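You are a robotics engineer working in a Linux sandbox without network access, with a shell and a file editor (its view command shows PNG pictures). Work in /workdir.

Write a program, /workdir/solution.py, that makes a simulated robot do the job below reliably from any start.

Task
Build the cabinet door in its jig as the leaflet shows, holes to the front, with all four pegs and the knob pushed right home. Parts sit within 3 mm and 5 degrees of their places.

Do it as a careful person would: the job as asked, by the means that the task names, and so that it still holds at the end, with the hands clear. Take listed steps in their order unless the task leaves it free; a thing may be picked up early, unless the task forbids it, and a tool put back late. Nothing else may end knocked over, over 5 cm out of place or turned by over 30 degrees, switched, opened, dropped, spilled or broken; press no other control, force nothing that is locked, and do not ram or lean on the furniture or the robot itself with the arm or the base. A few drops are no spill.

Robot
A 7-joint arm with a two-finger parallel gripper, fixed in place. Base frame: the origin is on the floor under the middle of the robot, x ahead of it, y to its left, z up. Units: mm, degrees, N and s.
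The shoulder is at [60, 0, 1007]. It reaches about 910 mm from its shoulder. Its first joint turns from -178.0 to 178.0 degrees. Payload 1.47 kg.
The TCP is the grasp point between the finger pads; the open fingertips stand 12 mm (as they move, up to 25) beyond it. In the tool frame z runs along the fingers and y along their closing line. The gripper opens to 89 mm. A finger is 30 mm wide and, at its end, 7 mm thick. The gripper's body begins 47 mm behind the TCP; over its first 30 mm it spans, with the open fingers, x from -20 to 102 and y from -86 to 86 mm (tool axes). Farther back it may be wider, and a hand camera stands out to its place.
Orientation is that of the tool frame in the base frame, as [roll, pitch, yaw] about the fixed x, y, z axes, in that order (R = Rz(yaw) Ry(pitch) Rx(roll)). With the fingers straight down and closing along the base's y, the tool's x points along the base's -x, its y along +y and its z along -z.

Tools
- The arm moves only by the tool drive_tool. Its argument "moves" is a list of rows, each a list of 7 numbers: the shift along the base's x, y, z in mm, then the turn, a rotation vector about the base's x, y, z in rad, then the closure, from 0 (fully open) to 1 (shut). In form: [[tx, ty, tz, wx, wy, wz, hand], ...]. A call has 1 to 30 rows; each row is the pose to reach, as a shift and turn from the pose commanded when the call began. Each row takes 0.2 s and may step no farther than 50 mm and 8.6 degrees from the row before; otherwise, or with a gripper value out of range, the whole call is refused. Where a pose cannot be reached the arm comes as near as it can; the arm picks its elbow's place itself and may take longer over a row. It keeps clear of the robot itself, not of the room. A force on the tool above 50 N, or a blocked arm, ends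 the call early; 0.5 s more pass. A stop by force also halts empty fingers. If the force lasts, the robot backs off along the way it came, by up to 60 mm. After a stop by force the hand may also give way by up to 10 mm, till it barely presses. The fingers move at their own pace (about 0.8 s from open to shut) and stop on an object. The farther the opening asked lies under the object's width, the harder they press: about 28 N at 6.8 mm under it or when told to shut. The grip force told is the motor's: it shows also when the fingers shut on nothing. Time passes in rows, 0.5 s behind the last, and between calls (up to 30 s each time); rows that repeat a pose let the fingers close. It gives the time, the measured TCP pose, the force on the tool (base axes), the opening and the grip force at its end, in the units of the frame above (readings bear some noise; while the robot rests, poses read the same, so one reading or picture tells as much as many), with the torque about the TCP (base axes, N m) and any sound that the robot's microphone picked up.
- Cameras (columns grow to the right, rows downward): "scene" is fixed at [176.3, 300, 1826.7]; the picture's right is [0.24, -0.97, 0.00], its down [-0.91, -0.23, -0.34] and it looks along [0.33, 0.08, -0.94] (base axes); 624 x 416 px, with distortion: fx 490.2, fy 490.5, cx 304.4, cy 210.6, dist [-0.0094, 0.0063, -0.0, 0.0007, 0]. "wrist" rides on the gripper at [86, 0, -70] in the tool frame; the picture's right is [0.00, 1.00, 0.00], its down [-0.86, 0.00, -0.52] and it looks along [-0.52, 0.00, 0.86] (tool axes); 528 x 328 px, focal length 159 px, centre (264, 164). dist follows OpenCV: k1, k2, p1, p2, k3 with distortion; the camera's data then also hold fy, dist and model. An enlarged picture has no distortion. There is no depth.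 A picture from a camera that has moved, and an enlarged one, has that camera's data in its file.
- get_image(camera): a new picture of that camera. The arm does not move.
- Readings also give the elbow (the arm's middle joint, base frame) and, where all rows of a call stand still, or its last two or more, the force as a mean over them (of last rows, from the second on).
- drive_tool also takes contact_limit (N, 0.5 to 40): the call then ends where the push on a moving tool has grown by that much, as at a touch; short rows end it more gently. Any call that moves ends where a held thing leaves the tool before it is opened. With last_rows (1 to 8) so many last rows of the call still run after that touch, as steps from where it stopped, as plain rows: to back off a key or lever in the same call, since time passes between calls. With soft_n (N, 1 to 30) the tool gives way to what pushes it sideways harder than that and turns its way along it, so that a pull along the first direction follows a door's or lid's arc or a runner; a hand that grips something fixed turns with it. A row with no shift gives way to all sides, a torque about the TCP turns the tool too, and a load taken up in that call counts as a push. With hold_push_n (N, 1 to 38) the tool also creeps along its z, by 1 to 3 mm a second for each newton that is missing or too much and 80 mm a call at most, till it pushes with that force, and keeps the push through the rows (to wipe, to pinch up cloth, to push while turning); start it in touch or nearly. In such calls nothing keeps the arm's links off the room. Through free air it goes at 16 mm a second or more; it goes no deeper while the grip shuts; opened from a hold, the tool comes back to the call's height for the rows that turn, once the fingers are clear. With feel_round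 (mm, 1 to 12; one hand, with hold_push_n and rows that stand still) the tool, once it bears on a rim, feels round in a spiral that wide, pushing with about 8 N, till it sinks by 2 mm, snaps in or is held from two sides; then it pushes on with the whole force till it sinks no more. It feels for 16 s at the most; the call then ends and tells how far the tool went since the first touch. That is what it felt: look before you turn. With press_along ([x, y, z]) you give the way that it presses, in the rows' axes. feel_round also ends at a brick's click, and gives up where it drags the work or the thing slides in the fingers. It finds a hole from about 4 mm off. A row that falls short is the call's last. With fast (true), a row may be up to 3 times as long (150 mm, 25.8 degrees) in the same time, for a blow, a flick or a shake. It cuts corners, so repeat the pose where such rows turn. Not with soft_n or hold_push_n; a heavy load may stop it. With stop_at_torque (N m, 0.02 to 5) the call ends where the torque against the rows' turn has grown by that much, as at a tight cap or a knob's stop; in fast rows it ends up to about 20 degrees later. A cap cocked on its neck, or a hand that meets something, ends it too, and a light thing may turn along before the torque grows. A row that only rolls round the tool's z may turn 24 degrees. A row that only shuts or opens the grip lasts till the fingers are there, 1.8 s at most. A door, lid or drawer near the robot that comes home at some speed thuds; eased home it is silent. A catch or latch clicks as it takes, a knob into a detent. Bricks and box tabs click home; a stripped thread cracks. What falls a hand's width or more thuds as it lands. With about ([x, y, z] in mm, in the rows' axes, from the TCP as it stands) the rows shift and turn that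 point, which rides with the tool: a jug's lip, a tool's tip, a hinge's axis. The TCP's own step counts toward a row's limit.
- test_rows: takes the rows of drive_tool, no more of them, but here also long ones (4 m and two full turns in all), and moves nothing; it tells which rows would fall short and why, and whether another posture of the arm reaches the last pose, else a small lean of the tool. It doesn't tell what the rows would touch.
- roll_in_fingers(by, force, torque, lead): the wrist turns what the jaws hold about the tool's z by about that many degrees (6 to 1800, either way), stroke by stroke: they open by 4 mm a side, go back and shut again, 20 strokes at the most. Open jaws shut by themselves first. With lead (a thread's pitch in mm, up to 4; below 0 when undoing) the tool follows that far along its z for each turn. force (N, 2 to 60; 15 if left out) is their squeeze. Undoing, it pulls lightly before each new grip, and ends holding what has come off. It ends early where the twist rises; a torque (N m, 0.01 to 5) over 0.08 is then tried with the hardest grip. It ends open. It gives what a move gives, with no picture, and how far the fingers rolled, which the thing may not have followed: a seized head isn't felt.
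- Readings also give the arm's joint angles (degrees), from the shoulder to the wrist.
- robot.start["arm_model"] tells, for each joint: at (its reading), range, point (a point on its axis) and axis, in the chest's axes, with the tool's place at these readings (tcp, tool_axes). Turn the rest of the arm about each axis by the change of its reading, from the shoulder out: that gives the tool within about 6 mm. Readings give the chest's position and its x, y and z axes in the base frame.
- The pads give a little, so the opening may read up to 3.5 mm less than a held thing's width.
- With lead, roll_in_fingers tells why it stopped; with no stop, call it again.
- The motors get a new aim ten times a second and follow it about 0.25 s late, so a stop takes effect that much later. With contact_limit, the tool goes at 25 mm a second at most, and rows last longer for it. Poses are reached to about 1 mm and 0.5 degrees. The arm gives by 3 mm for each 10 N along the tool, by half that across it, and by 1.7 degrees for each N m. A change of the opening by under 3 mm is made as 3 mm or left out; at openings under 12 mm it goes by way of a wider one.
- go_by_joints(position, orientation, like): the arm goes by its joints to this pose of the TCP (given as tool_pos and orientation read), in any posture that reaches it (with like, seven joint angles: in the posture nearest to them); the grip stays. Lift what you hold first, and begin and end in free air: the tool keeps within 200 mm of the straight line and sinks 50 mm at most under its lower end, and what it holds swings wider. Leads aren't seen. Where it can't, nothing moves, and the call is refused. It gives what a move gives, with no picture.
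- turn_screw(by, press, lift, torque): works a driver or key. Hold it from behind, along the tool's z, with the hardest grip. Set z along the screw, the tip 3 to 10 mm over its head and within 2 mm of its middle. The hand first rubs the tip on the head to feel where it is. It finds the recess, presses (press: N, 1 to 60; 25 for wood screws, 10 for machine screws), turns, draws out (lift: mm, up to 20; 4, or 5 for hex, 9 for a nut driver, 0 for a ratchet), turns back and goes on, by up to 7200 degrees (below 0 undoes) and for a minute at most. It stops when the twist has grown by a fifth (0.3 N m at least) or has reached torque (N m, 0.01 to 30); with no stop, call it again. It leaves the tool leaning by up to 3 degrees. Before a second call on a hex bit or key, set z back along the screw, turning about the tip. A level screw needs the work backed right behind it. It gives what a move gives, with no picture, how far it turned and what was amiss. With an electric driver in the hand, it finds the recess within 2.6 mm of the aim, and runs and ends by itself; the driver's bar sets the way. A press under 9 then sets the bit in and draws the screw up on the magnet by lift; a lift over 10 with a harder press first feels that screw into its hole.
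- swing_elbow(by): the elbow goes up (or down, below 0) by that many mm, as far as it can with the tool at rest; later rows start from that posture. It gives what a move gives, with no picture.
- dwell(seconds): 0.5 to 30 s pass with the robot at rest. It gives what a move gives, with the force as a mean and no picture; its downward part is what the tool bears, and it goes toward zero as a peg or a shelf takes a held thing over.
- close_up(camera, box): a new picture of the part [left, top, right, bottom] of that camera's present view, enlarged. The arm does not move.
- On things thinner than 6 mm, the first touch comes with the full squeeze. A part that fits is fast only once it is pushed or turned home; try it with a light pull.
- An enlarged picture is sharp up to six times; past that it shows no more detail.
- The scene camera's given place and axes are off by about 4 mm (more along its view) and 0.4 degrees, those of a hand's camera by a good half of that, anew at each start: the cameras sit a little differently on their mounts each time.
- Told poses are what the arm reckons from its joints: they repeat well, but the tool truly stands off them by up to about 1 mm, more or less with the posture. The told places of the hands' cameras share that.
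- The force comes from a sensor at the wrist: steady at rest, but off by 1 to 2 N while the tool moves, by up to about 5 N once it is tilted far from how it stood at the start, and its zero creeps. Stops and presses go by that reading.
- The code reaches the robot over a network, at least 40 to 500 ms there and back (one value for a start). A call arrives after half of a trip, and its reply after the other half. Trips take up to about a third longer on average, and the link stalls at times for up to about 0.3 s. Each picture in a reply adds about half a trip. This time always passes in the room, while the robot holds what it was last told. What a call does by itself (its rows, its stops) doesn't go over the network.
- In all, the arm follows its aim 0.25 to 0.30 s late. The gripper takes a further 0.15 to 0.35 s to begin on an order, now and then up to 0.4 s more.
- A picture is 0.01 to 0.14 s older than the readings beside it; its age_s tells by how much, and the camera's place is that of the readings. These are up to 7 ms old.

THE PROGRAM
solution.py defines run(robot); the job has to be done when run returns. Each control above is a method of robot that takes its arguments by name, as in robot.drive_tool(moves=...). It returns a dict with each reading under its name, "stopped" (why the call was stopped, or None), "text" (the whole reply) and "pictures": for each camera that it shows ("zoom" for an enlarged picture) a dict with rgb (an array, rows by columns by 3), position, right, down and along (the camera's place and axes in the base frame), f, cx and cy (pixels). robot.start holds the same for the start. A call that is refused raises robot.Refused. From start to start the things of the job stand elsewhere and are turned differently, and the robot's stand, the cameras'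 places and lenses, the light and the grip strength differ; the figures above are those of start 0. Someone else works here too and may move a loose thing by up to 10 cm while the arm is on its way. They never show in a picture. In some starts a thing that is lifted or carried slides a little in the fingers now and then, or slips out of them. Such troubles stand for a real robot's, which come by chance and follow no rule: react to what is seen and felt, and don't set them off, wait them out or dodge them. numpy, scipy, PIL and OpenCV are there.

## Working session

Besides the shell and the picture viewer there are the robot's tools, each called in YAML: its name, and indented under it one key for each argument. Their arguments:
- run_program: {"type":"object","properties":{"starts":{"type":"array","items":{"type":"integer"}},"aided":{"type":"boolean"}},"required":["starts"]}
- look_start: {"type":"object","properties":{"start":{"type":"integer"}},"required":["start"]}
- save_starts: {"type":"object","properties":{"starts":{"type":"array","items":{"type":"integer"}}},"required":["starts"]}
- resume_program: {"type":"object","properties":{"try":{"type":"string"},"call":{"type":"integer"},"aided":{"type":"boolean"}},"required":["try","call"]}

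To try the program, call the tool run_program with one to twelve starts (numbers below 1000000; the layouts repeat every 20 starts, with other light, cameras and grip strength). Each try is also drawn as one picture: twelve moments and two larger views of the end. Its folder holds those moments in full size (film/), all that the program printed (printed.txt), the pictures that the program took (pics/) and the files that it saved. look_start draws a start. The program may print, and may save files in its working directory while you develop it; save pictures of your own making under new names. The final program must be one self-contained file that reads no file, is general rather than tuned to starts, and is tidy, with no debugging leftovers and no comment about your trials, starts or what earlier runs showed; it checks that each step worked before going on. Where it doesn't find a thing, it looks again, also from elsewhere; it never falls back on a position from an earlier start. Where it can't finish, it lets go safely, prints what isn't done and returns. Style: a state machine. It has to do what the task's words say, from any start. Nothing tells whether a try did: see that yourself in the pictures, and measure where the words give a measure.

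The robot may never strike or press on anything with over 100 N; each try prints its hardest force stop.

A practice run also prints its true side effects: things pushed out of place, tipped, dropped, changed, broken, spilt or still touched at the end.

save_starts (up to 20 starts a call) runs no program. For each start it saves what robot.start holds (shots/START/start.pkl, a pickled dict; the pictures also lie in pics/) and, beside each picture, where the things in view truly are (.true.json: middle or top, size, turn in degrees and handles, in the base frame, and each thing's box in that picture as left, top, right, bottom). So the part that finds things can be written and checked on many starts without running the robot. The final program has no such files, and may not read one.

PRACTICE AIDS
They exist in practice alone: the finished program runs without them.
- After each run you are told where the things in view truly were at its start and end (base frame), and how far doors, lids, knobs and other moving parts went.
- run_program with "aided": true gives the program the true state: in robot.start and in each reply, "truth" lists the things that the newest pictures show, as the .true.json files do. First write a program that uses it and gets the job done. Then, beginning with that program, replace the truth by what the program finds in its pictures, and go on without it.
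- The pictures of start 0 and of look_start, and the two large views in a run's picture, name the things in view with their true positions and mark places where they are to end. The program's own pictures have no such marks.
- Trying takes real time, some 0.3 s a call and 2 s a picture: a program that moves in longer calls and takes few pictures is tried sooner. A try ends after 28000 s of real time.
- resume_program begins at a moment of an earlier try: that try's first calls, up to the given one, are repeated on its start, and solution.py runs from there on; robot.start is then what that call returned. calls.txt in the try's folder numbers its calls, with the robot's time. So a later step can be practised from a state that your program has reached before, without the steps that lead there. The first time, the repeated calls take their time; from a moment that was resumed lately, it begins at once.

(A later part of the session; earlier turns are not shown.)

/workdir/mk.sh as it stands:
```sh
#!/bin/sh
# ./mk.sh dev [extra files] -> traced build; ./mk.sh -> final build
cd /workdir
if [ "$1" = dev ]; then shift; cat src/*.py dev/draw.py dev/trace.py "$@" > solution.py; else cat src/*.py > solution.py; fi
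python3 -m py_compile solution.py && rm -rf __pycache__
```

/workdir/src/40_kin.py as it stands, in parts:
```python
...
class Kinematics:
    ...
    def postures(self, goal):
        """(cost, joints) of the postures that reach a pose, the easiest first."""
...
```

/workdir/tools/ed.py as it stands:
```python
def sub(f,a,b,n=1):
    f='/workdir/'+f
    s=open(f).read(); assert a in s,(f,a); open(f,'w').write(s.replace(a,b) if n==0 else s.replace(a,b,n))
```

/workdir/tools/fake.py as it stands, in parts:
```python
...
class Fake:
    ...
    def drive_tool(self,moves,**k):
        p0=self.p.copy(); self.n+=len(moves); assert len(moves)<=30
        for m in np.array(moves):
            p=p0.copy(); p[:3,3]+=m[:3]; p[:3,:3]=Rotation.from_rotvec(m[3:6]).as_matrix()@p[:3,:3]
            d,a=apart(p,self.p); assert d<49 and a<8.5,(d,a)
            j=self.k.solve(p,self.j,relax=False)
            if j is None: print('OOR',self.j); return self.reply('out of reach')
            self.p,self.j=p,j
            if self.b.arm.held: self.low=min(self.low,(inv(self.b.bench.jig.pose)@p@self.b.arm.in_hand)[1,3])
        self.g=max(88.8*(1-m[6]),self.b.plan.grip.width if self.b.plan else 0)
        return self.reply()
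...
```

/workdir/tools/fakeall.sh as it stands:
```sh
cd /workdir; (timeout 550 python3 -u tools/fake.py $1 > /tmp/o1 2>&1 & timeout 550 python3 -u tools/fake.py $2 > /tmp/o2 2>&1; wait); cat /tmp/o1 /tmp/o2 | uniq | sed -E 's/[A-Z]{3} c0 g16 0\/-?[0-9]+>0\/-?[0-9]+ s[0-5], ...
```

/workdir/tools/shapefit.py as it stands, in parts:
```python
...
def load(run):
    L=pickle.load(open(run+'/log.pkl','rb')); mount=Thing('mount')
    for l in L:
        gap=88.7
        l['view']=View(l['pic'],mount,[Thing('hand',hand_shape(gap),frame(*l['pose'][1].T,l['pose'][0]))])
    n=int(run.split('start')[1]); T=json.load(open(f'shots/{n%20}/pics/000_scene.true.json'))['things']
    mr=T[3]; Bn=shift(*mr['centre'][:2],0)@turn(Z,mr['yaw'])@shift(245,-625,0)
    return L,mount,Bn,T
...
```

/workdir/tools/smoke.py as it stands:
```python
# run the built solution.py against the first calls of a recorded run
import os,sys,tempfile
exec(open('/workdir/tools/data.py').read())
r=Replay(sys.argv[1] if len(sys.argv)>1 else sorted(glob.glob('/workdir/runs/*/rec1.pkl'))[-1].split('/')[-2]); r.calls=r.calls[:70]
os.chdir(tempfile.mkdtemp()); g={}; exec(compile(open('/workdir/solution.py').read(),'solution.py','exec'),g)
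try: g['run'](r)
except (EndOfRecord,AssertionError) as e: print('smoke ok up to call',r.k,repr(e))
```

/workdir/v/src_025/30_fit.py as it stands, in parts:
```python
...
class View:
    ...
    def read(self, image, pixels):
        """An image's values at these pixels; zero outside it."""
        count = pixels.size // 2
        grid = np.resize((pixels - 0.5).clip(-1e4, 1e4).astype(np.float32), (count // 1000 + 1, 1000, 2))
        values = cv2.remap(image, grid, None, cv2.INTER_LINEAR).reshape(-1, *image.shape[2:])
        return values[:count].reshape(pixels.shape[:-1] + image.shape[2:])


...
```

```bash
cd /workdir && cat tools/lg.sh tools/st.sh; cat dev/trace.py; grep -n "upper left" runs/026_start112/log.txt | head
```

```text
#!/bin/sh
# lg.sh run from to [width] [T] : log lines between calls (T: with truth)
(if [ -n "$5" ]; then cat /workdir/runs/$1/log.txt; else grep -v TRUE /workdir/runs/$1/log.txt; fi) | awk -v a=$2 -v b=$3 '/^   #/{n=substr($1,2)+0} n>=a && n<=b' | sed "s/'contact_limit': /L/; s/ r0 / /; s/drive //; s/  */ /g; s/\[ /[/g; s/ \]/]/g; s/stopped in row/row/; s/; the commanded pose is now.*//" | cut -c1-${4:-200}
#!/bin/sh
# st.sh run... : compact story of a run: troubles, releases, perches, drags, finds
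for r in "$@"; do echo "--- $r"; awk '/^== (grasp)/{if ($0 !~ /HOME/ || $0 ~ /w45/) print; next} /^== (drag|let_go|give_up|press|feel_seated)/{print; next} /own release|TROUBLE|CRASH|MISSING|ERR/{print; t=1; next} t && /^  found/{print} t==1 && /TRUE/{print; t=2}' /workdir/runs/$r/log.txt | sed 's/  */ /g; s/\[ /[/g; s/ \]/]/g; s/mounts.*)]//; s/; the commanded.*//' | cut -c1-${W:-150}; done
# ======================= dev tracing (not part of the program) =======================
import pickle, time, traceback, sys, re
np.set_printoptions(precision=2, suppress=True, linewidth=200)
_RECS = [open('rec0.pkl', 'wb')]; _LOG = open('log.txt', 'w'); _B = [None]; _N = [0]; _CALLS = [0]; _TRUTH = [None]; _NOW = []; _VIEWS = []
NAMES = {id(v): k for k, v in list(globals().items()) if isinstance(v, Shape)}
TRUE_NAMES = {'HINGE_STILE': 'hinge stile', 'KNOB_STILE': 'knob stile', 'END_RAIL': 'end rail', 'MIDDLE_RAIL': 'middle rail', 'PANEL': 'door panel', 'PEG': 'square peg', 'KNOB': 'wooden knob'}
def _dump(x):
    if _RECS[-1].tell() > 33e6: _RECS.append(open('rec%d.pkl' % len(_RECS), 'wb'))
    pickle.dump(x, _RECS[-1]); _RECS[-1].flush()
def log(*a):
    print(*a, file=_LOG); _LOG.flush()
def _J():
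    b = _B[0]
    return b.bench.jig.pose if b and b.bench else np.eye(4)
def _name(t):
    return NAMES.get(id(getattr(t, 'shape', None)), 'door')
def _truth(r):
    if r.get('truth'):
        J = _J(); old = _TRUTH[0] or set()
        now = {'%s %s y%.0f t%.0f' % (t['name'], apply(inv(J), t['centre']).round(1), (t['yaw'] - heading(J[:3, 0]) + 180) % 360 - 180, t.get('tilt', -1)) for t in r['truth'] if 'centre' in t}
        for s in sorted(now - old): log('      TRUE', s)
        _TRUTH[0] = old | now
        _NOW.extend(t for t in r['truth'] if 'centre' in t)
def _err(part):
    c = [(part.place - t['centre']) @ _J()[:3, :3] for t in _NOW if t['name'] == TRUE_NAMES.get(_name(part))]
    if not c: return 'err ?'
    e = min(c, key=np.linalg.norm)
    return ('ERR %s' if np.linalg.norm(e) > 2.5 else 'err %s') % e.round(1)
_call = Arm.call
def call(self, control, **a):
    _CALLS[0] += 1
    r = _call(self, control, **a)
    J = _J()
    _dump((control, a, r if control == 'close_up' else {k: v for k, v in r.items() if k != 'pictures'}))
    if 'tool_pos' in r and control not in ('close_up', 'get_image'):
        extra = ''; del _NOW[:]; del _VIEWS[:]
        if control == 'drive_tool':
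            m = np.array(a['moves'][-1]); extra = 'n%d %s r%.0f %s' % (len(a['moves']), (m[:3] @ J[:3, :3]).round(1), np.degrees(np.linalg.norm(m[3:6])), {k: v for k, v in a.items() if k != 'moves'} or '')
        known = ('time', 'tool_pos', 'orientation', 'ft_force', 'moment', 'finger_gap', 'gripper_force', 'joint angles', 'elbow', 'chest', 'mean', 'joints allow')
        text = ' / '.join(l for l in r['text'].splitlines() if not l.startswith(known))
        text = re.sub('the force on the tool changed by as much as was asked[^/]*', 'touch ', text)
        log('   #%d t%.0f' % (_CALLS[0], r['time']), control[:5], extra, '->', apply(inv(J), r['tool_pos']).round(1), 'F', (np.array(r['ft_force']) @ J[:3, :3]).round().astype(int), 'gap', r['finger_gap'], text[:260], np.round(r['joint angles']).astype(int) if control != 'drive_tool' or 'reach' in text else '')
    _truth(r)
    return r
Arm.call = call
_look = Eyes.look
def look(self, *a, **k):
    _VIEWS.append(_look(self, *a, **k)); return _VIEWS[-1]
Eyes.look = look
def _draw(views, traced, things):
    _N[0] += 1
    ims = [overlay(v, traced, things) for v in views[:4]]
    h = max(i.shape[0] for i in ims)
    cv2.imwrite('m%03d.jpg' % _N[0], np.hstack([np.pad(i, ((0, h - i.shape[0]), (0, 0), (0, 0))) for i in ims]), [1, 92])
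def _moved(u, p):
    J = _J()
    return '%s at %s d %s %s' % (_name(u), apply(inv(J), u.place).round(1), ((u.place - p[:3, 3]) @ J[:3, :3]).round(1), (six_of(u.pose @ inv(p))[3:] @ J[:3, :3]).round(1))
_sight = Builder.sight
def sight(self, part, *a, **k):
    p = part.pose; del _VIEWS[:]
    s = _sight(self, part, *a, **k); host = self.plan.berth.host
    _draw(_VIEWS, [part, host], [host] + [t for t in self.bench.things() if t not in self.bench.door and t.shape is not host.shape])
    log('  M%03d sight %.2f' % (_N[0], s), _moved(part, p), _err(part), 'host', six_of(inv(self.plan.berth.nominal) @ host.pose).round(1), 'proud %.1f' % self.plan.berth.proud(part))
    return s
Builder.sight = sight
_confirm = Bench.confirm
def confirm(self, views, part):
    p = part.pose; del _RATED[:]
    s = _confirm(self, views, part)
    _draw(views, [part], self.things())
    log('  M%03d confirm' % _N[0], s, ' '.join(_RATED), _moved(part, p), _err(part))
    return s
Bench.confirm = confirm
_RATED = []
_examine = Swarm.examine
def examine(self, pose, level):
    r, t = _examine(self, pose, level); t.r = r; _RATED.append('%.0f%s' % (100 * r, '' if level else '/')); return r, t
Swarm.examine = examine
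_take = Bench.take_stock
def take_stock(self, views):
    old = self.loose[:]
    _take(self, views)
    _draw([views[k] for k in (0, -3, -5, -2)], self.things(), self.things())
    log('  M%03d stock' % _N[0], len(self.loose), 'mounts', [six_of(m.pose).round(1) for m in _B[0].eyes.mounts.values()], 'MISSING %s' % [NAMES[id(k.shape)] for k in self.kinds.values() if self.missing(k)] if len(self.loose) + len(self.door) < 12 else '')
    for part in self.loose:
        if part not in old or 'ERR' in _err(part): log('  found' if part not in old else '  kept', _name(part), '%.2f' % part.r, six_of(inv(_J()) @ part.pose).round(), _err(part))
Bench.take_stock = take_stock
_init = Builder.__init__
def init(self, robot):
    _init(self, robot); _B[0] = self; _dump(robot.start)
Builder.__init__ = init
def _wrap(name):
    f = getattr(Builder, name)
    @functools.wraps(f)
    def g(self, *a, **k):
        log('==', name, self.step.name if self.step else '', 'cpu %.0f' % time.process_time(),
            'grip w%d c%.0f gap %d %s %s' % (self.plan.grip.width, self.plan.grip.cost, self.plan.gap, (inv(_J()) @ self.plan.pick)[:3, 2].round(2), 'HOME' if self.plan.berth.final else 'perch') if name == 'grasp' else '')
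        try: return f(self, *a, **k)
        except Trouble as t:
            log('!! TROUBLE', t); raise
        except Exception:
            log('!! CRASH', traceback.format_exc()); raise
    setattr(Builder, name, g)
for _n in 'find_jig calibrate survey approach grasp fit press check inspect recover finish give_up look_around carry release drag let_go feel_seated trace_slip'.split():
    if hasattr(Builder, _n): _wrap(_n)
505:== approach upper left peg cpu 129 
508:== grasp upper left peg cpu 130 grip w8 c9 gap 24 [ 0.04  0.42 -0.9 ] HOME
518:== carry upper left peg cpu 130 
524:== fit upper left peg cpu 130 
588:== release upper left peg cpu 130 
604:== check upper left peg cpu 130 
```

```bash
cd /workdir && cat src/37_leaflet.py
```

```text
# ---------------------------------------------------------------------------
# The parts' kinds, and the leaflet's steps
# ---------------------------------------------------------------------------

@dataclass(eq=False)
class Grip:
    pose: np.ndarray        # the tool's pose on the part
    width: float
    cost: float = 0.0


@dataclass(eq=False)
class Kind:
    shape: Shape
    symmetries: list        # turns that leave it as it is
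    rests: list             # turns in which it lies still
    grips: list             # grips in which it can be fitted
    handles: list           # grips in which it can only be moved
    perches: list           # groups of turns in which to set it down for a new grip, the best first
    head: Grip              # where the shut fingers press it home
    mouth: float            # how far from its seat it has to enter an opening
    plug: bool = False      # it is a tight fit and goes in from the front, not from above


@dataclass(eq=False)
class Step:
    name: str
    kind: Kind
    seat: np.ndarray        # the part's pose on the jig
    part: Thing = None      # the part that sits there
    done: bool = False      # it was seen to be right home


def grip_at(point, attitude, width, depth, aside=0.0, cost=0.0):
    """The grip that has a point `depth` behind the fingertips and `aside` from their middle."""
    return Grip(shift(*point) @ attitude @ shift(-aside, 0, depth - fingertip(width)), width, cost)


def fan(axes, width, points, tilts=range(0, 360, 18), cost=0.0):
    """Grips that close along the x of `axes`, from several directions, with more or less of the pads."""
    pads = [(12, 0), (7, 0), (2.5, 0)] + [(depth, aside * side) for side in SIDES for depth, aside in
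                                         ((1.5, 3), (7, 7), (4, 7), (7, 12), (3, 12), (1.5, 14))]
    attitudes = [axes @ downward(yaw, tilt) for yaw in (0, 180) for tilt in tilts]
    return [grip_at(point, attitude, width, depth, aside, cost + 10 * rank + 60 / min(depth, 16 - abs(aside)))
            for rank, point in enumerate(points) for attitude in attitudes for depth, aside in pads]


def turns(axis, count):
    return [turn(axis, 360 * k / count) for k in range(count)]


def yawed(attitudes, count=2):
    return [yaw @ attitude for attitude in attitudes for yaw in turns(Z, count)]


UPRIGHT = np.eye(4)
HALF_TURNS = [UPRIGHT, turn(Z, 180), turn(X, 180), turn(Y, 180)]
ALONG_X, ALONG_Y, ALONG_Z = UPRIGHT, turn(Z, 90), turn(Y, 90)
SLANTS = np.array([18, 36, 54])     # tilts that lower the camera
KNOB_LEAN = 17.6        # how far the stem of a lying knob points down


def top_grips(top, places, depths):
    return [grip_at([x, 0, top], downward(yaw), 19, depth, cost=abs(x) / 3 + 200 / depth - 200 / depths[0])
            for depth in depths for yaw in (-90, 90) for x in places]


def stiles(shape, mouth):
    along = [[x, 0, 0] for x in (0, 35, -35, 65, -65)]
    wide = fan(ALONG_Z, 45, along, cost=20)
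    handles = fan(ALONG_Y, 19, along) + fan(ALONG_Y, 19, [[0, 0, z] for z in (12, -12, 20.5, -20.5)]) + wide
    perches = [yawed([UPRIGHT]), yawed([turn(X, 90), turn(X, -90)])]
    return Kind(shape, [UPRIGHT], turns(X, 4), top_grips(22.5, (0, 18, -18), (38, 22, 11)) + wide, handles, perches,
                grip_at([0, 0, 22.5], downward(), 0, 0), mouth)


def rails(shape, symmetries):
    grips = top_grips(55, [0], (32, 22, 11))
    for tilts, cost in ((SLANTS, 10), (-SLANTS, 22)):
        grips += fan(ALONG_Y, 19, [[0, 0, 40]], tilts, cost) + fan(ALONG_X, 45, [[0, 0, 35], [0, 0, 10]], tilts, cost)
    points = [[0, 0, 0], [0, 0, 35]]
    rests = [turn(X, 90), turn(Y, 90), turn(Y, -90)]
    perches = [yawed([turn(Z, 90) @ rests[0], *rests[1:]])]
    return Kind(shape, symmetries, rests, grips, fan(ALONG_X, 45, points) + fan(ALONG_Y, 19, points), perches,
                grip_at([0, 0, 83], downward(), 0, 0), 28)


def panels():
    grips = [grip_at([x, 0, z], downward(yaw, tilt), 6, 12, cost=(x ** 2 + (z - 28) ** 2) / 40 + abs(tilt) / 5)
             for x in (0, 11, -11, 28, -28) for z in (18, 28, 38, 50) for tilt in range(-40, 41, 8) for yaw in (-90, 90)]
    handles = grips + fan(ALONG_Y, 6, [[0, 0, 48], [34, 0, 48], [34, 0, 25]], cost=20)
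    return Kind(PANEL, HALF_TURNS, [turn(X, 90)], grips, handles, [],
                grip_at([0, 0, 62.5], downward(), 0, 0), 146)


def pegs():
    symmetries = [end @ roll for end in turns(Z, 2) for roll in turns(Y, 4)]
    grips = [grip_at([0, -1, z], downward(0, 25), 8, 0, -15, 3 * (z + 2)) for z in np.arange(-2, 3.6, 0.5)]
    handles = fan(ALONG_X, 8, [[0, 0, 0], [0, 9, 0]]) + fan(ALONG_Y, 34, [[0, 0, 0]], (-18, 0, 18), 30)
    return Kind(PEG, symmetries, [UPRIGHT], grips, handles, [],
                grip_at([0, -17, -1], downward(0, 30), 0, 0, -15), 15, plug=True)


def knobs():
    grips = [grip_at([0, -12, 0], downward(0, tilt), 28, depth, aside, abs(tilt - 15) / 3 + 2 * (12 - depth - aside))
             for depth in (12.5, 10, 7.5) for aside in (-2, -9, -12) for tilt in (0, 9, KNOB_LEAN, 30, 45)]
    return Kind(KNOB, turns(Y, 24), [turn(X, -KNOB_LEAN), turn(X, 90)], grips, fan(ALONG_X, 28, [[0, -12, 0]]),
                [yawed([turn(X, -KNOB_LEAN), turn(X, 9)], 4)], grip_at([0, -20.5, 0], downward(0, 30), 0, 0, -15),
                12, plug=True)


def leaflet():
    """The steps, in their order."""
    end_rail, panel, peg = rails(END_RAIL, turns(X, 2)), panels(), pegs()
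    return [Step('hinge stile', stiles(HINGE_STILE, 40), shift(0, 0, 62.5)),
            Step('left rail', end_rail, shift(-RAIL_X, 0, 140)),
            Step('middle rail', rails(MIDDLE_RAIL, HALF_TURNS), shift(0, 0, 140)),
            Step('right rail', end_rail, shift(RAIL_X, 0, 140) @ turn(Z, 180)),
            Step('left panel', panel, shift(-PANEL_X, 0, 139.5)),
            Step('right panel', panel, shift(PANEL_X, 0, 139.5)),
            Step('knob stile', stiles(KNOB_STILE, 28), shift(0, 0, 217.5)),
            Step('lower left peg', peg, shift(-RAIL_X, -11.5, 70)),
            Step('lower right peg', peg, shift(RAIL_X, -11.5, 70)),
            Step('upper left peg', peg, shift(-RAIL_X, -11.5, 210)),
            Step('upper right peg', peg, shift(RAIL_X, -11.5, 210)),
            Step('knob', knobs(), shift(70, -18, 222))]
```

```bash
cd /workdir && cat > tools/joints.py <<'E'
# joints along a run: python3 tools/joints.py RUN FROM TO  (or RUN... with 'max')
import pickle,glob,sys,numpy as np
def recs(run):
    for f in sorted(glob.glob(f'/workdir/runs/{run}/rec*.pkl'),key=lambda s:int(s.split('rec')[-1][:-4])):
        with open(f,'rb') as h:
            while 1:
                try: yield pickle.load(h)
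                except Exception: break
if sys.argv[1]=='max':
    for run in sys.argv[2:]:
        J=np.array([r[2]['joint angles'] for r in recs(run) if isinstance(r,tuple) and 'joint angles' in r[2]])
        if len(J): print(run,J.min(0).round().astype(int),J.max(0).round().astype(int))
else:
    last=None
    for n,r in enumerate(recs(sys.argv[1])):
        if int(sys.argv[2])<=n<=int(sys.argv[3]) and 'joint angles' in r[2]:
            j=np.round(r[2]['joint angles']).astype(int)
            if last is None or abs(j-last).max()>8: print(n,r[0],j); last=j
E
python3 tools/joints.py max 026_start101 026_start103 026_start109 026_start112 026_start114 026_start100 026_start116 026_start117; sed -n 505,530p runs/026_start112/log.txt | cut -c1-150; df -h /workdir | tail -1
```

```text
026_start101 [  -7  -42  -91   43  -61   -1 -176] [126  52  35 156  78  91 165]
026_start103 [ -26  -38  -86   64  -45  -58 -167] [128  44  38 156  78  87 166]
026_start109 [ -70  -51  -88   61  -43    2 -171] [129  48  60 155  86  92 171]
026_start112 [ -80  -25  -23   35  -54    9 -170] [ 65  67 121 136  47 102 175]
026_start114 [ -80  -25  -22   35  -57    8 -170] [ 55  72 121 136  46 102 176]
026_start100 [ -14  -23 -101   36  -58  -81 -163] [141  68  44 144  86 100 175]
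026_start116 [ -14  -23  -27   32  -53    2 -168] [ 76  67  47 145 152 100 176]
026_start117 [  -9  -30  -50   35  -54   -1 -171] [ 93  52  46 145  59 101 175]
== approach upper left peg cpu 129 
   #330 t741 drive n7 [ 220.9 -130.6  -41.2] r6  -> [ 277.9 -190.2   98.2] F [0 0 1] gap 24.1  
  M040 confirm True 89/ 89 PEG at [ 284.7 -142.2   26.3] d [-0.9 -0.4 -0.1] [0.8 1.4 0.2] err [-0.2 -1.6  0.3]
== grasp upper left peg cpu 130 grip w8 c9 gap 24 [ 0.04  0.42 -0.9 ] HOME
   #332 t744 drive n1 [0. 0. 0.] r0  -> [ 278.8 -190.4   98.1] F [0 0 1] gap 24.1  
   #333 t745 drive n1 [ 1.4 -2.  -0.6] r1  -> [ 279.7 -192.7   98. ] F [0 0 0] gap 24.1  
   #334 t749 drive n3 [  2.4  25.5 -54.3] r0 {'contact_limit': 8.0} -> [ 282.8 -167.7   43.7] F [1 0 0] gap 24.1  
   #335 t751 drive n6 [-0.  0. -6.] r0 {'contact_limit': 4.0} -> [ 283.  -168.    40.5] F [0 0 1] gap 24.1 stopped in row 6: touch  
   #336 t752 drive n1 [-0.   0.   0.6] r0  -> [ 283.1 -167.8   40.6] F [0 0 1] gap 24.1  
   #337 t754 drive n1 [0. 0. 0.] r0  -> [ 283.2 -167.9   40.6] F [0 0 1] gap 8.1  
      TRUE square peg [ 285.6 -141.3   26. ] y-6 t90
   #338 t757 drive n2 [ 0. -0. 35.] r0 {'contact_limit': 38.0} -> [ 281.9 -168.2   75.6] F [0 0 1] gap 8.1  
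      TRUE square peg [ 284.1 -141.3   61. ] y-6 t90
== carry upper left peg cpu 130 
   #339 t758 drive n1 [ 0. -0. 25.] r0  -> [ 282.8 -167.9  100.5] F [0 0 0] gap 8.1  
      TRUE square peg [ 285.6 -141.3   86. ] y-6 t90
   #340 t762 drive n11 [-409.4   59.6  124.2] r6  -> [-126.4 -108.   225. ] F [1 0 0] gap 8.1  
      TRUE square peg [-126.8  -81.6  210. ] y0 t90
  M041 sight 0.58 PEG at [-126.9  -82.5  211. ] d [-0.7  0.3  0.7] [-0.1  0.   0.1] err [-0.2 -0.9  1. ] host [-0.5  0.2  0.5  0.3  0.   0. ] proud 70
== fit upper left peg cpu 130 
   #343 t767 drive n2 [-0.4 48.3 -0.6] r0 {'contact_limit': 6.0} -> [-127.3  -59.8  224.5] F [0 0 1] gap 8.1  
      TRUE square peg [-127.5  -32.8  210. ] y0 t90
      TRUE square peg [-126.8  -33.5  209. ] y0 t90
  M042 sight 0.57 PEG at [-127.5  -34.4  210.4] d [ 0.4 -0.1 -0.1] [-0.   0.   0.1] err [ 0.  -1.6  0.4] host [-0.3  0.1  0.6  0.2 -0.   0.2] proud 22
   #346 t770 drive n1 [-0.1  0.2  0.2] r0 {'contact_limit': 6.0} -> [-126.6  -59.8  224.4] F [0 0 0] gap 8.1  
      TRUE square peg [-126.8  -33.5  210. ] y0 t90
/dev/vda        252G  4.1G   78G   5% /
```

```bash
cd /workdir && python3 tools/joints.py 026_start112 325 420; echo;  python3 tools/joints.py 026_start103 0 2000 | tail -25
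```

```text
325 drive_tool [ 28  23  -7 110  27  27 135]
327 drive_tool [ 36  19  -8 117  24  22 144]
330 drive_tool [  9  23  -7 116  39  26 111]
334 drive_tool [  7  33  -3 110  46  22 106]
340 drive_tool [-24  -7  71 129  10  28 175]
343 drive_tool [-71 -15 116 118  23  31 167]
350 drive_tool [-79 -23 121 110  32  36 161]
360 drive_tool [-64 -18 104 110  26  42 164]
362 drive_tool [-73 -18 106 109  30  43 155]
365 drive_tool [-40  37  42 108  -8  27 132]
366 swing_elbow [-28  32  28 108   9  27 120]
370 drive_tool [-23  41  25 102   8  24 122]
376 drive_tool [ -8   9  28 116  13  34 145]
379 drive_tool [ -6  18  29 106   3  35 153]
386 drive_tool [ -2  24  27  97  -1  38 157]
398 drive_tool [  1  12  28 104   2  42 161]
402 drive_tool [-14  59  15  54  -5  59 138]
410 drive_tool [ -7   1  32 125  21  26 143]
413 drive_tool [ -3  11  31 116   9  26 153]
Traceback (most recent call last):
  File "/workdir/tools/joints.py", line 16, in <module>
    if int(sys.argv[2])<=n<=int(sys.argv[3]) and 'joint angles' in r[2]:
                                                                   ~^^^
KeyError: 2
```

```bash
cd /workdir && python3 - <<'E'
exec(open('tools/ed.py').read())
s=open('tools/fake.py').read()
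s=s.replace("            if j is None: print('OOR',self.j)","            if j is None or abs(j[2])>100:\n                o=self.k.postures(p); j=min(o,key=lambda e:abs(e[1]-self.j)[6])[1] if o else j\n            if j is None: print('OOR',self.j)")
open('tools/fake.py','w').write(s)
s=open('tools/joints.py').read().replace("if int(sys.argv[2])<=n","if n and int(sys.argv[2])<=n"); open('tools/joints.py','w').write(s)
E
export OMP_NUM_THREADS=1; ./mk.sh dev; python3 tools/smoke.py 024_start3 2>&1 | tail -5
```

```text
smoke ok up to call 38 AssertionError((38, 'drive_tool', 'close_up'))
```

run_program:
  starts: [100,116,117,123,132,129,122,138]
  aided: true

```text
start 100: the program ran to its end; ended at 888 s after 439 calls; force stops 0; side effects: none; picture: runs/027_start100/film.png
truly, at the start (base frame, mm): hinge stile middle [404.0, 416.0, 762.0], turned -43.0 degrees; knob stile middle [344.0, 390.0, 762.0], turned -48.0 degrees; end rail middle [212.0, 559.0, 829.0], turned -45.0 degrees; middle rail middle [269.0, 615.0, 829.0], turned -45.0 degrees; end rail middle [325.0, 672.0, 829.0], turned 135.0 degrees; door panel middle [636.0, 269.0, 808.0], turned -45.0 degrees; door panel middle [686.0, 318.0, 808.0], turned -45.0 degrees; square peg middle [527.0, 244.0, 766.0], turned -45.0 degrees; square peg middle [550.0, 215.0, 766.0], turned -43.0 degrees; square peg middle [583.0, 187.0, 766.0], turned -45.0 degrees; square peg middle [607.0, 159.0, 766.0], turned -42.0 degrees; wooden knob middle [649.0, 122.0, 772.0], turned -45.0 degrees
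truly, at the end (base frame, mm): hinge stile middle [484.0, 484.0, 802.0], turned -45.0 degrees; knob stile middle [484.0, 485.0, 957.0], turned -45.0 degrees; end rail middle [393.0, 575.0, 880.0], turned -45.0 degrees; middle rail middle [484.0, 485.0, 880.0], turned -45.0 degrees; end rail middle [574.0, 395.0, 880.0], turned 135.0 degrees; door panel middle [438.0, 530.0, 879.0], turned 135.0 degrees; door panel middle [529.0, 439.0, 879.0], turned -45.0 degrees; square peg middle [566.0, 387.0, 810.0], turned -45.0 degrees; square peg middle [386.0, 567.0, 810.0], turned -45.0 degrees; square peg middle [567.0, 387.0, 950.0], turned -45.0 degrees; square peg middle [386.0, 568.0, 950.0], turned -45.0 degrees; wooden knob middle [521.0, 422.0, 961.0], turned 135.0 degrees
look_around: the racks were not found
The door is built.

start 116: the program ran to its end; ended at 735 s after 422 calls; force stops 0; side effects: none; picture: runs/027_start116/film.png
truly, at the start (base frame, mm): hinge stile middle [414.0, 409.0, 762.0], turned -48.0 degrees; knob stile middle [339.0, 367.0, 762.0], turned -47.0 degrees; end rail middle [212.0, 559.0, 829.0], turned -45.0 degrees; middle rail middle [269.0, 615.0, 829.0], turned -45.0 degrees; end rail middle [325.0, 672.0, 829.0], turned 135.0 degrees; door panel middle [636.0, 269.0, 808.0], turned -45.0 degrees; door panel middle [686.0, 318.0, 808.0], turned -45.0 degrees; square peg middle [519.0, 246.0, 766.0], turned -48.0 degrees; square peg middle [543.0, 225.0, 766.0], turned -46.0 degrees; square peg middle [576.0, 194.0, 766.0], turned -41.0 degrees; square peg middle [612.0, 159.0, 766.0], turned -45.0 degrees; wooden knob middle [683.0, 85.0, 751.0], turned -176.0 degrees
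truly, at the end (base frame, mm): hinge stile middle [484.0, 484.0, 802.0], turned -45.0 degrees; knob stile middle [483.0, 485.0, 957.0], turned -45.0 degrees; end rail middle [393.0, 574.0, 880.0], turned -45.0 degrees; middle rail middle [484.0, 485.0, 880.0], turned -45.0 degrees; end rail middle [574.0, 394.0, 880.0], turned 135.0 degrees; door panel middle [438.0, 529.0, 879.0], turned 135.0 degrees; door panel middle [528.0, 440.0, 879.0], turned -45.0 degrees; square peg middle [386.0, 567.0, 810.0], turned -45.0 degrees; square peg middle [566.0, 387.0, 810.0], turned -45.0 degrees; square peg middle [385.0, 567.0, 950.0], turned -45.0 degrees; square peg middle [567.0, 387.0, 950.0], turned -45.0 degrees; wooden knob middle [520.0, 422.0, 961.0], turned -45.0 degrees
The door is built.

start 117: the program ran to its end; ended at 888 s after 543 calls; force stops 0; side effects: none; picture: runs/027_start117/film.png
truly, at the start (base frame, mm): hinge stile middle [412.0, 447.0, 762.0], turned -50.0 degrees; knob stile middle [387.0, 373.0, 762.0], turned -52.0 degrees; end rail middle [212.0, 559.0, 829.0], turned -45.0 degrees; middle rail middle [269.0, 615.0, 829.0], turned -45.0 degrees; end rail middle [325.0, 672.0, 829.0], turned 135.0 degrees; door panel middle [636.0, 269.0, 808.0], turned -45.0 degrees; door panel middle [686.0, 318.0, 808.0], turned -45.0 degrees; square peg middle [530.0, 240.0, 766.0], turned -54.0 degrees; square peg middle [555.0, 216.0, 766.0], turned -45.0 degrees; square peg middle [583.0, 187.0, 766.0], turned -45.0 degrees; square peg middle [610.0, 160.0, 766.0], turned -60.0 degrees; wooden knob middle [660.0, 82.0, 751.0], turned -2.0 degrees
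truly, at the end (base frame, mm): hinge stile middle [484.0, 485.0, 802.0], turned -45.0 degrees; knob stile middle [483.0, 485.0, 957.0], turned -45.0 degrees; end rail middle [393.0, 575.0, 880.0], turned -45.0 degrees; middle rail middle [483.0, 485.0, 880.0], turned -45.0 degrees; end rail middle [574.0, 395.0, 880.0], turned 135.0 degrees; door panel middle [528.0, 439.0, 879.0], turned -45.0 degrees; door panel middle [438.0, 530.0, 879.0], turned 135.0 degrees; square peg middle [566.0, 387.0, 810.0], turned -45.0 degrees; square peg middle [386.0, 567.0, 810.0], turned 135.0 degrees; square peg middle [385.0, 568.0, 950.0], turned -45.0 degrees; square peg middle [566.0, 387.0, 950.0], turned -45.0 degrees; wooden knob middle [520.0, 423.0, 961.0], turned -45.0 degrees
carry: the part has left the fingers
carry: the knob is not seen in the fingers
carry: the knob is not seen in the fingers
The door is built.

start 123: the program ran to its end; ended at 662 s after 456 calls; force stops 0; side effects: none; picture: runs/027_start123/film.png
truly, at the start (base frame, mm): hinge stile middle [433.0, 281.0, 762.0], turned -42.0 degrees; knob stile middle [371.0, 244.0, 762.0], turned -45.0 degrees; end rail middle [212.0, 417.0, 829.0], turned -45.0 degrees; middle rail middle [269.0, 474.0, 829.0], turned -45.0 degrees; end rail middle [325.0, 530.0, 829.0], turned 135.0 degrees; door panel middle [636.0, 127.0, 808.0], turned -45.0 degrees; door panel middle [686.0, 177.0, 808.0], turned -45.0 degrees; square peg middle [526.0, 104.0, 766.0], turned -39.0 degrees; square peg middle [566.0, 61.0, 766.0], turned -46.0 degrees; square peg middle [583.0, 46.0, 766.0], turned -45.0 degrees; square peg middle [612.0, 18.0, 766.0], turned -45.0 degrees;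 wooden knob middle [649.0, -20.0, 772.0], turned -45.0 degrees
truly, at the end (base frame, mm): hinge stile middle [484.0, 343.0, 802.0], turned -45.0 degrees; knob stile middle [485.0, 343.0, 957.0], turned -45.0 degrees; end rail middle [394.0, 433.0, 880.0], turned -45.0 degrees; middle rail middle [484.0, 343.0, 880.0], turned -45.0 degrees; end rail middle [575.0, 252.0, 880.0], turned 135.0 degrees; door panel middle [439.0, 388.0, 879.0], turned -45.0 degrees; door panel middle [529.0, 298.0, 879.0], turned -45.0 degrees; square peg middle [567.0, 245.0, 810.0], turned -45.0 degrees; square peg middle [387.0, 426.0, 950.0], turned -45.0 degrees; square peg middle [567.0, 245.0, 950.0], turned -45.0 degrees; square peg middle [387.0, 425.0, 810.0], turned 135.0 degrees; wooden knob middle [521.0, 281.0, 961.0], turned 135.0 degrees
The door is built.

start 132: the program ran to its end; ended at 675 s after 416 calls; force stops 0; side effects: none; picture: runs/027_start132/film.png
truly, at the start (base frame, mm): hinge stile middle [531.0, 331.0, 762.0], turned -41.0 degrees; knob stile middle [463.0, 247.0, 762.0], turned -48.0 degrees; end rail middle [318.0, 453.0, 829.0], turned -45.0 degrees; middle rail middle [375.0, 509.0, 829.0], turned -45.0 degrees; end rail middle [431.0, 566.0, 829.0], turned 135.0 degrees; door panel middle [742.0, 163.0, 808.0], turned -45.0 degrees; door panel middle [792.0, 212.0, 808.0], turned -45.0 degrees; square peg middle [630.0, 138.0, 766.0], turned -48.0 degrees; square peg middle [661.0, 110.0, 766.0], turned -45.0 degrees; square peg middle [692.0, 77.0, 766.0], turned -51.0 degrees; square peg middle [720.0, 53.0, 766.0], turned -44.0 degrees; wooden knob middle [818.0, -41.0, 751.0], turned 37.0 degrees
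truly, at the end (base frame, mm): hinge stile middle [590.0, 378.0, 802.0], turned -45.0 degrees; knob stile middle [590.0, 378.0, 957.0], turned -45.0 degrees; end rail middle [500.0, 468.0, 880.0], turned -45.0 degrees; middle rail middle [590.0, 378.0, 880.0], turned -45.0 degrees; end rail middle [681.0, 288.0, 880.0], turned 135.0 degrees; door panel middle [545.0, 423.0, 879.0], turned -45.0 degrees; door panel middle [634.0, 334.0, 879.0], turned -45.0 degrees; square peg middle [492.0, 461.0, 810.0], turned -44.0 degrees; square peg middle [673.0, 280.0, 810.0], turned -45.0 degrees; square peg middle [492.0, 461.0, 950.0], turned -45.0 degrees; square peg middle [673.0, 281.0, 950.0], turned -45.0 degrees; wooden knob middle [627.0, 316.0, 961.0], turned -49.0 degrees
The door is built.

start 129: the program ran to its end; ended at 701 s after 415 calls; force stops 0; side effects: none; picture: runs/027_start129/film.png
truly, at the start (base frame, mm): hinge stile middle [388.0, 302.0, 762.0], turned -46.0 degrees; knob stile middle [394.0, 234.0, 762.0], turned -45.0 degrees; end rail middle [212.0, 417.0, 829.0], turned -45.0 degrees; middle rail middle [269.0, 474.0, 829.0], turned -45.0 degrees; end rail middle [325.0, 530.0, 829.0], turned 135.0 degrees; door panel middle [636.0, 127.0, 808.0], turned -45.0 degrees; door panel middle [686.0, 177.0, 808.0], turned -45.0 degrees; square peg middle [525.0, 110.0, 766.0], turned -67.0 degrees; square peg middle [559.0, 65.0, 766.0], turned -48.0 degrees; square peg middle [591.0, 39.0, 766.0], turned -41.0 degrees; square peg middle [612.0, 18.0, 766.0], turned -45.0 degrees; wooden knob middle [688.0, -80.0, 751.0], turned 138.0 degrees
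truly, at the end (base frame, mm): hinge stile middle [484.0, 343.0, 802.0], turned -45.0 degrees; knob stile middle [484.0, 343.0, 957.0], turned -45.0 degrees; end rail middle [394.0, 433.0, 880.0], turned -45.0 degrees; middle rail middle [484.0, 343.0, 880.0], turned -45.0 degrees; end rail middle [574.0, 253.0, 880.0], turned 135.0 degrees; door panel middle [439.0, 388.0, 879.0], turned -45.0 degrees; door panel middle [529.0, 297.0, 879.0], turned -45.0 degrees; square peg middle [566.0, 245.0, 810.0], turned -45.0 degrees; square peg middle [386.0, 426.0, 810.0], turned -45.0 degrees; square peg middle [566.0, 246.0, 950.0], turned -45.0 degrees; square peg middle [386.0, 426.0, 950.0], turned -44.0 degrees; wooden knob middle [520.0, 281.0, 961.0], turned 135.0 degrees
The door is built.

start 122: the program ran to its end; ended at 680 s after 445 calls; force stops 0; side effects: none; picture: runs/027_start122/film.png
truly, at the start (base frame, mm): hinge stile middle [379.0, 268.0, 762.0], turned -47.0 degrees; knob stile middle [296.0, 252.0, 762.0], turned -46.0 degrees; end rail middle [141.0, 417.0, 829.0], turned -45.0 degrees; middle rail middle [198.0, 474.0, 829.0], turned -45.0 degrees; end rail middle [254.0, 530.0, 829.0], turned 135.0 degrees; door panel middle [566.0, 127.0, 808.0], turned -45.0 degrees; door panel middle [615.0, 177.0, 808.0], turned -45.0 degrees; square peg middle [462.0, 100.0, 766.0], turned -52.0 degrees; square peg middle [489.0, 69.0, 766.0], turned -40.0 degrees; square peg middle [517.0, 37.0, 766.0], turned -40.0 degrees; square peg middle [541.0, 23.0, 766.0], turned -47.0 degrees; wooden knob middle [614.0, -63.0, 760.0], turned -64.0 degrees
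truly, at the end (base frame, mm): hinge stile middle [413.0, 343.0, 802.0], turned -45.0 degrees; knob stile middle [413.0, 343.0, 957.0], turned -45.0 degrees; end rail middle [323.0, 433.0, 880.0], turned -45.0 degrees; middle rail middle [413.0, 343.0, 880.0], turned -45.0 degrees; end rail middle [503.0, 253.0, 880.0], turned 135.0 degrees; door panel middle [368.0, 388.0, 879.0], turned -45.0 degrees; door panel middle [458.0, 298.0, 879.0], turned -45.0 degrees; square peg middle [496.0, 246.0, 950.0], turned -45.0 degrees; square peg middle [315.0, 426.0, 950.0], turned -45.0 degrees; square peg middle [496.0, 245.0, 810.0], turned -45.0 degrees; square peg middle [316.0, 425.0, 810.0], turned 135.0 degrees; wooden knob middle [450.0, 281.0, 961.0], turned -45.0 degrees
check: a pose is out of reach
The door is built.

start 138: the program ran to its end; ended at 644 s after 413 calls; force stops 0; side effects: none; picture: runs/027_start138/film.png
truly, at the start (base frame, mm): hinge stile middle [369.0, 409.0, 762.0], turned -54.0 degrees; knob stile middle [342.0, 302.0, 762.0], turned -50.0 degrees; end rail middle [177.0, 523.0, 829.0], turned -45.0 degrees; middle rail middle [233.0, 580.0, 829.0], turned -45.0 degrees; end rail middle [290.0, 636.0, 829.0], turned 135.0 degrees; door panel middle [601.0, 233.0, 808.0], turned -45.0 degrees; door panel middle [650.0, 283.0, 808.0], turned -45.0 degrees; square peg middle [491.0, 209.0, 766.0], turned -45.0 degrees; square peg middle [524.0, 177.0, 766.0], turned -41.0 degrees; square peg middle [557.0, 139.0, 766.0], turned -48.0 degrees; square peg middle [576.0, 124.0, 766.0], turned -45.0 degrees; wooden knob middle [671.0, 35.0, 751.0], turned -91.0 degrees
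truly, at the end (base frame, mm): hinge stile middle [448.0, 449.0, 802.0], turned -45.0 degrees; knob stile middle [448.0, 450.0, 957.0], turned -45.0 degrees; end rail middle [358.0, 539.0, 880.0], turned -45.0 degrees; middle rail middle [448.0, 449.0, 880.0], turned -45.0 degrees; end rail middle [538.0, 359.0, 880.0], turned 135.0 degrees; door panel middle [403.0, 494.0, 879.0], turned -45.0 degrees; door panel middle [494.0, 404.0, 879.0], turned -45.0 degrees; square peg middle [531.0, 352.0, 810.0], turned -45.0 degrees; square peg middle [351.0, 532.0, 810.0], turned 135.0 degrees; square peg middle [350.0, 532.0, 950.0], turned -45.0 degrees; square peg middle [531.0, 352.0, 950.0], turned -45.0 degrees; wooden knob middle [485.0, 387.0, 961.0], turned 135.0 degrees
The door is built.
```

```bash
cd /workdir && cp -r src v/src_027; sh tools/st.sh 027_start100 027_start116 027_start117 027_start122 027_start123 027_start129 027_start132 027_start138
```

```text
--- 027_start100
!! TROUBLE the racks were not found
== let_go hinge stile cpu 11 
 TRUE leaflet [300.9 244.7 133.] y-6 t0
 found END_RAIL 0.55 [-245. 20. 89. -0. 0. -179.] err [0.5 1.8 -0.2]
 found END_RAIL 0.35 [-245. -140. 89. -0. 0. 0.] err [0.4 1.5 0.4]
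 found MIDDLE_RAIL 0.51 [-245. -60. 89. -1. 0. -180.] err [-0.3 1.7 0.3]
 found PANEL 0.44 [260. 25. 70. -0. 0. 0.] err [0.5 0.5 1.6]
 found PANEL 0.43 [260. -45. 70. -0. 0. 0.] err [1. 0.5 1.9]
 found KNOB 0.33 [374. -140. 33. -90. -1. 1.] err [0.8 -0.4 0.9]
 found HINGE_STILE 0.77 [-8. -105. 23. -0. -0. 2.] err [0.3 1.5 0.9]
 found KNOB_STILE 0.64 [-32. -166. 23. -0. -0. -3.] err [0.4 1.1 0.6]
 found PEG 0.50 [280. -140. 27. -0. -0. -1.] err [0.2 0.7 0.6]
 found PEG 0.48 [237. -144. 26. 0. -90. 1.] err [0.1 0.8 0.1]
 found PEG 0.46 [200. -140. 26. -0. -0. 179.] err [0.1 0.2 0.3]
 found PEG 0.46 [318. -143. 26. 0. 1. 2.] err [0.7 0.1 0.3]
== grasp right rail cpu 36 grip w45 c15 gap 61 [-0.01 0.31 -0.95] HOME
 M019 sight 0.65 PANEL at [-70.2 -50.5 274.4] d [-6.2 -0. -18.1] [-0.2 3.7 0.] ERR [2.1 0.9 4.4] host [-0.7 -0.9 -0. -0.3 0. 0.] proud 134.7
 TRUE door panel [-66.8 -0.5 287.] y-180 t90
 M020 sight 0.58 PANEL at [-64.7 1. 291.3] d [-0.7 0.1 -0.5] [-0.1 0.3 0.2] ERR [2. 1.4 3.3] host [-0.1 -0.7 1.6 -0.3 -0. 0.] proud 150.3
 TRUE door panel [-65.4 -1.9 288.] y-180 t90
 M021 sight 0.56 PANEL at [-63.8 -0.2 140.4] d [0.1 -0.2 -0.7] [0.1 -0.1 0.1] ERR [2.3 1. 1.4] host [0.1 0.2 0.1 -0.1 -0. 0.1] proud 0.9
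 TRUE door panel [259.1 25.3 69.] y0 t90
--- 027_start116
== grasp right rail cpu 46 grip w45 c15 gap 61 [-0.01 0.3 -0.95] HOME
--- 027_start117
== grasp right rail cpu 40 grip w45 c15 gap 61 [-0. 0.3 -0.95] HOME
!! TROUBLE the part has left the fingers
 TRUE door panel [260.3 -41.8 68.] y-0 t86
 M019 stock 7  MISSING ['PANEL']
 found KNOB 0.35 [409. -160. 11. -18. 2. -16.] err [0.7 0.5 -0.3]
 TRUE door panel [260.3 24.6 69.] y-0 t90
 M024 stock 6  MISSING ['PANEL']
 found KNOB 0.35 [409. -160. 11. -15. 17. -18.] err [0.7 0.5 -0.5]
 found PANEL 0.41 [261. -42. 69. 0. -180. 6.] err [1. 0.2 0.9]
 TRUE door panel [260.3 -41.8 104.] y-0 t86
== grasp knob cpu 178 grip w28 c15 gap 38 [0.04 0. -1.] perch
!! TROUBLE the knob is not seen in the fingers
 TRUE wooden knob [70. -89. 242.] y22 t86
!! TROUBLE the knob is not seen in the fingers
 TRUE wooden knob [100.4 -118. 83.] y69 t66
--- 027_start122
 M021 sight 0.51 PANEL at [-64.9 0.3 142.2] d [0.1 0.3 1.4] [-0.2 0.1 0.1] ERR [0.1 -0.6 3.2] host [-1.2 0.1 0.2 -0. -0. 0.] proud 2.5
== press left panel cpu 53 
!! TROUBLE a pose is out of reach
!! TROUBLE a pose is out of reach
 M023 confirm True 52/ 36 25/ 0/ 21/ 0/ PANEL at [257.4 24.3 70.6] d [-2.6 -0.8 1.] [-0.5 1.2 0.] ERR [-2.2 -1. 2.6]
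 TRUE door panel [259.6 25.3 69.] y-0 t90
 M046 sight 0.60 PEG at [126.9 -34. 209.5] d [-0.5 0.2 0.5] [0. 0. 0.] ERR [-0.4 2. -1.5] host [-0.8 0.2 -0.3 0.3 0. -0.] proud 21.8
 TRUE square peg [-128.7 -2. 211.] y1 t89
== grasp knob cpu 78 grip w28 c20 gap 44 [-0.4 0.86 -0.31] perch
--- 027_start123
 M021 sight 0.46 PANEL at [-63.5 0.3 142.1] d [0. 0.2 2.3] [-0.1 0. 0.1] ERR [-0.6 -0.2 3.1] host [0.2 0.1 0.3 0. 0. -0.] proud 2.3
== press left panel cpu 45 
 TRUE door panel [-62.9 0.5 139.] y0 t89
 M026 sight 0.46 PANEL at [64.1 0.3 142.8] d [-0.1 -0.1 2.] [0.1 -0. 0.] ERR [-1. 0.4 3.8] host [0.6 0.5 0.9 0. -0. 0.] proud 2.4
== press right panel cpu 51 
 TRUE door panel [64.4 0.7 139.] y0 t90
 M045 sight 0.73 PEG at [127.2 -80.7 208.9] d [-0.8 3. -1.6] [-1.4 -0. -0.] ERR [-0.9 3.4 -1.1] host [0.5 0.2 0.3 0.1 -0. -0.] proud 69.1
 TRUE square peg [129.5 -37.4 211.] y0 t89
 M046 sight 0.69 PEG at [127.7 -33.3 210.2] d [0.4 -0.1 -0.1] [0.2 0. -0.2] ERR [-1.8 4.1 -0.8] host [0.4 0.2 0.4 0.1 -0. -0.] proud 21.6
 TRUE square peg [128.8 -38.1 211.] y0 t89
--- 027_start129
 M023 sight 0.75 PANEL at [63.7 -50.3 294.] d [-1.3 0.2 1.7] [0. -0.1 0.1] ERR [-1.4 0.8 2.] host [-0.4 0.8 0.3 -0.1 -0. -0.] proud 154.0
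 TRUE door panel [65.1 1.3 291.] y-0 t90
--- 027_start132
== grasp right rail cpu 40 grip w45 c15 gap 61 [-0. 0.3 -0.95] HOME
--- 027_start138
```

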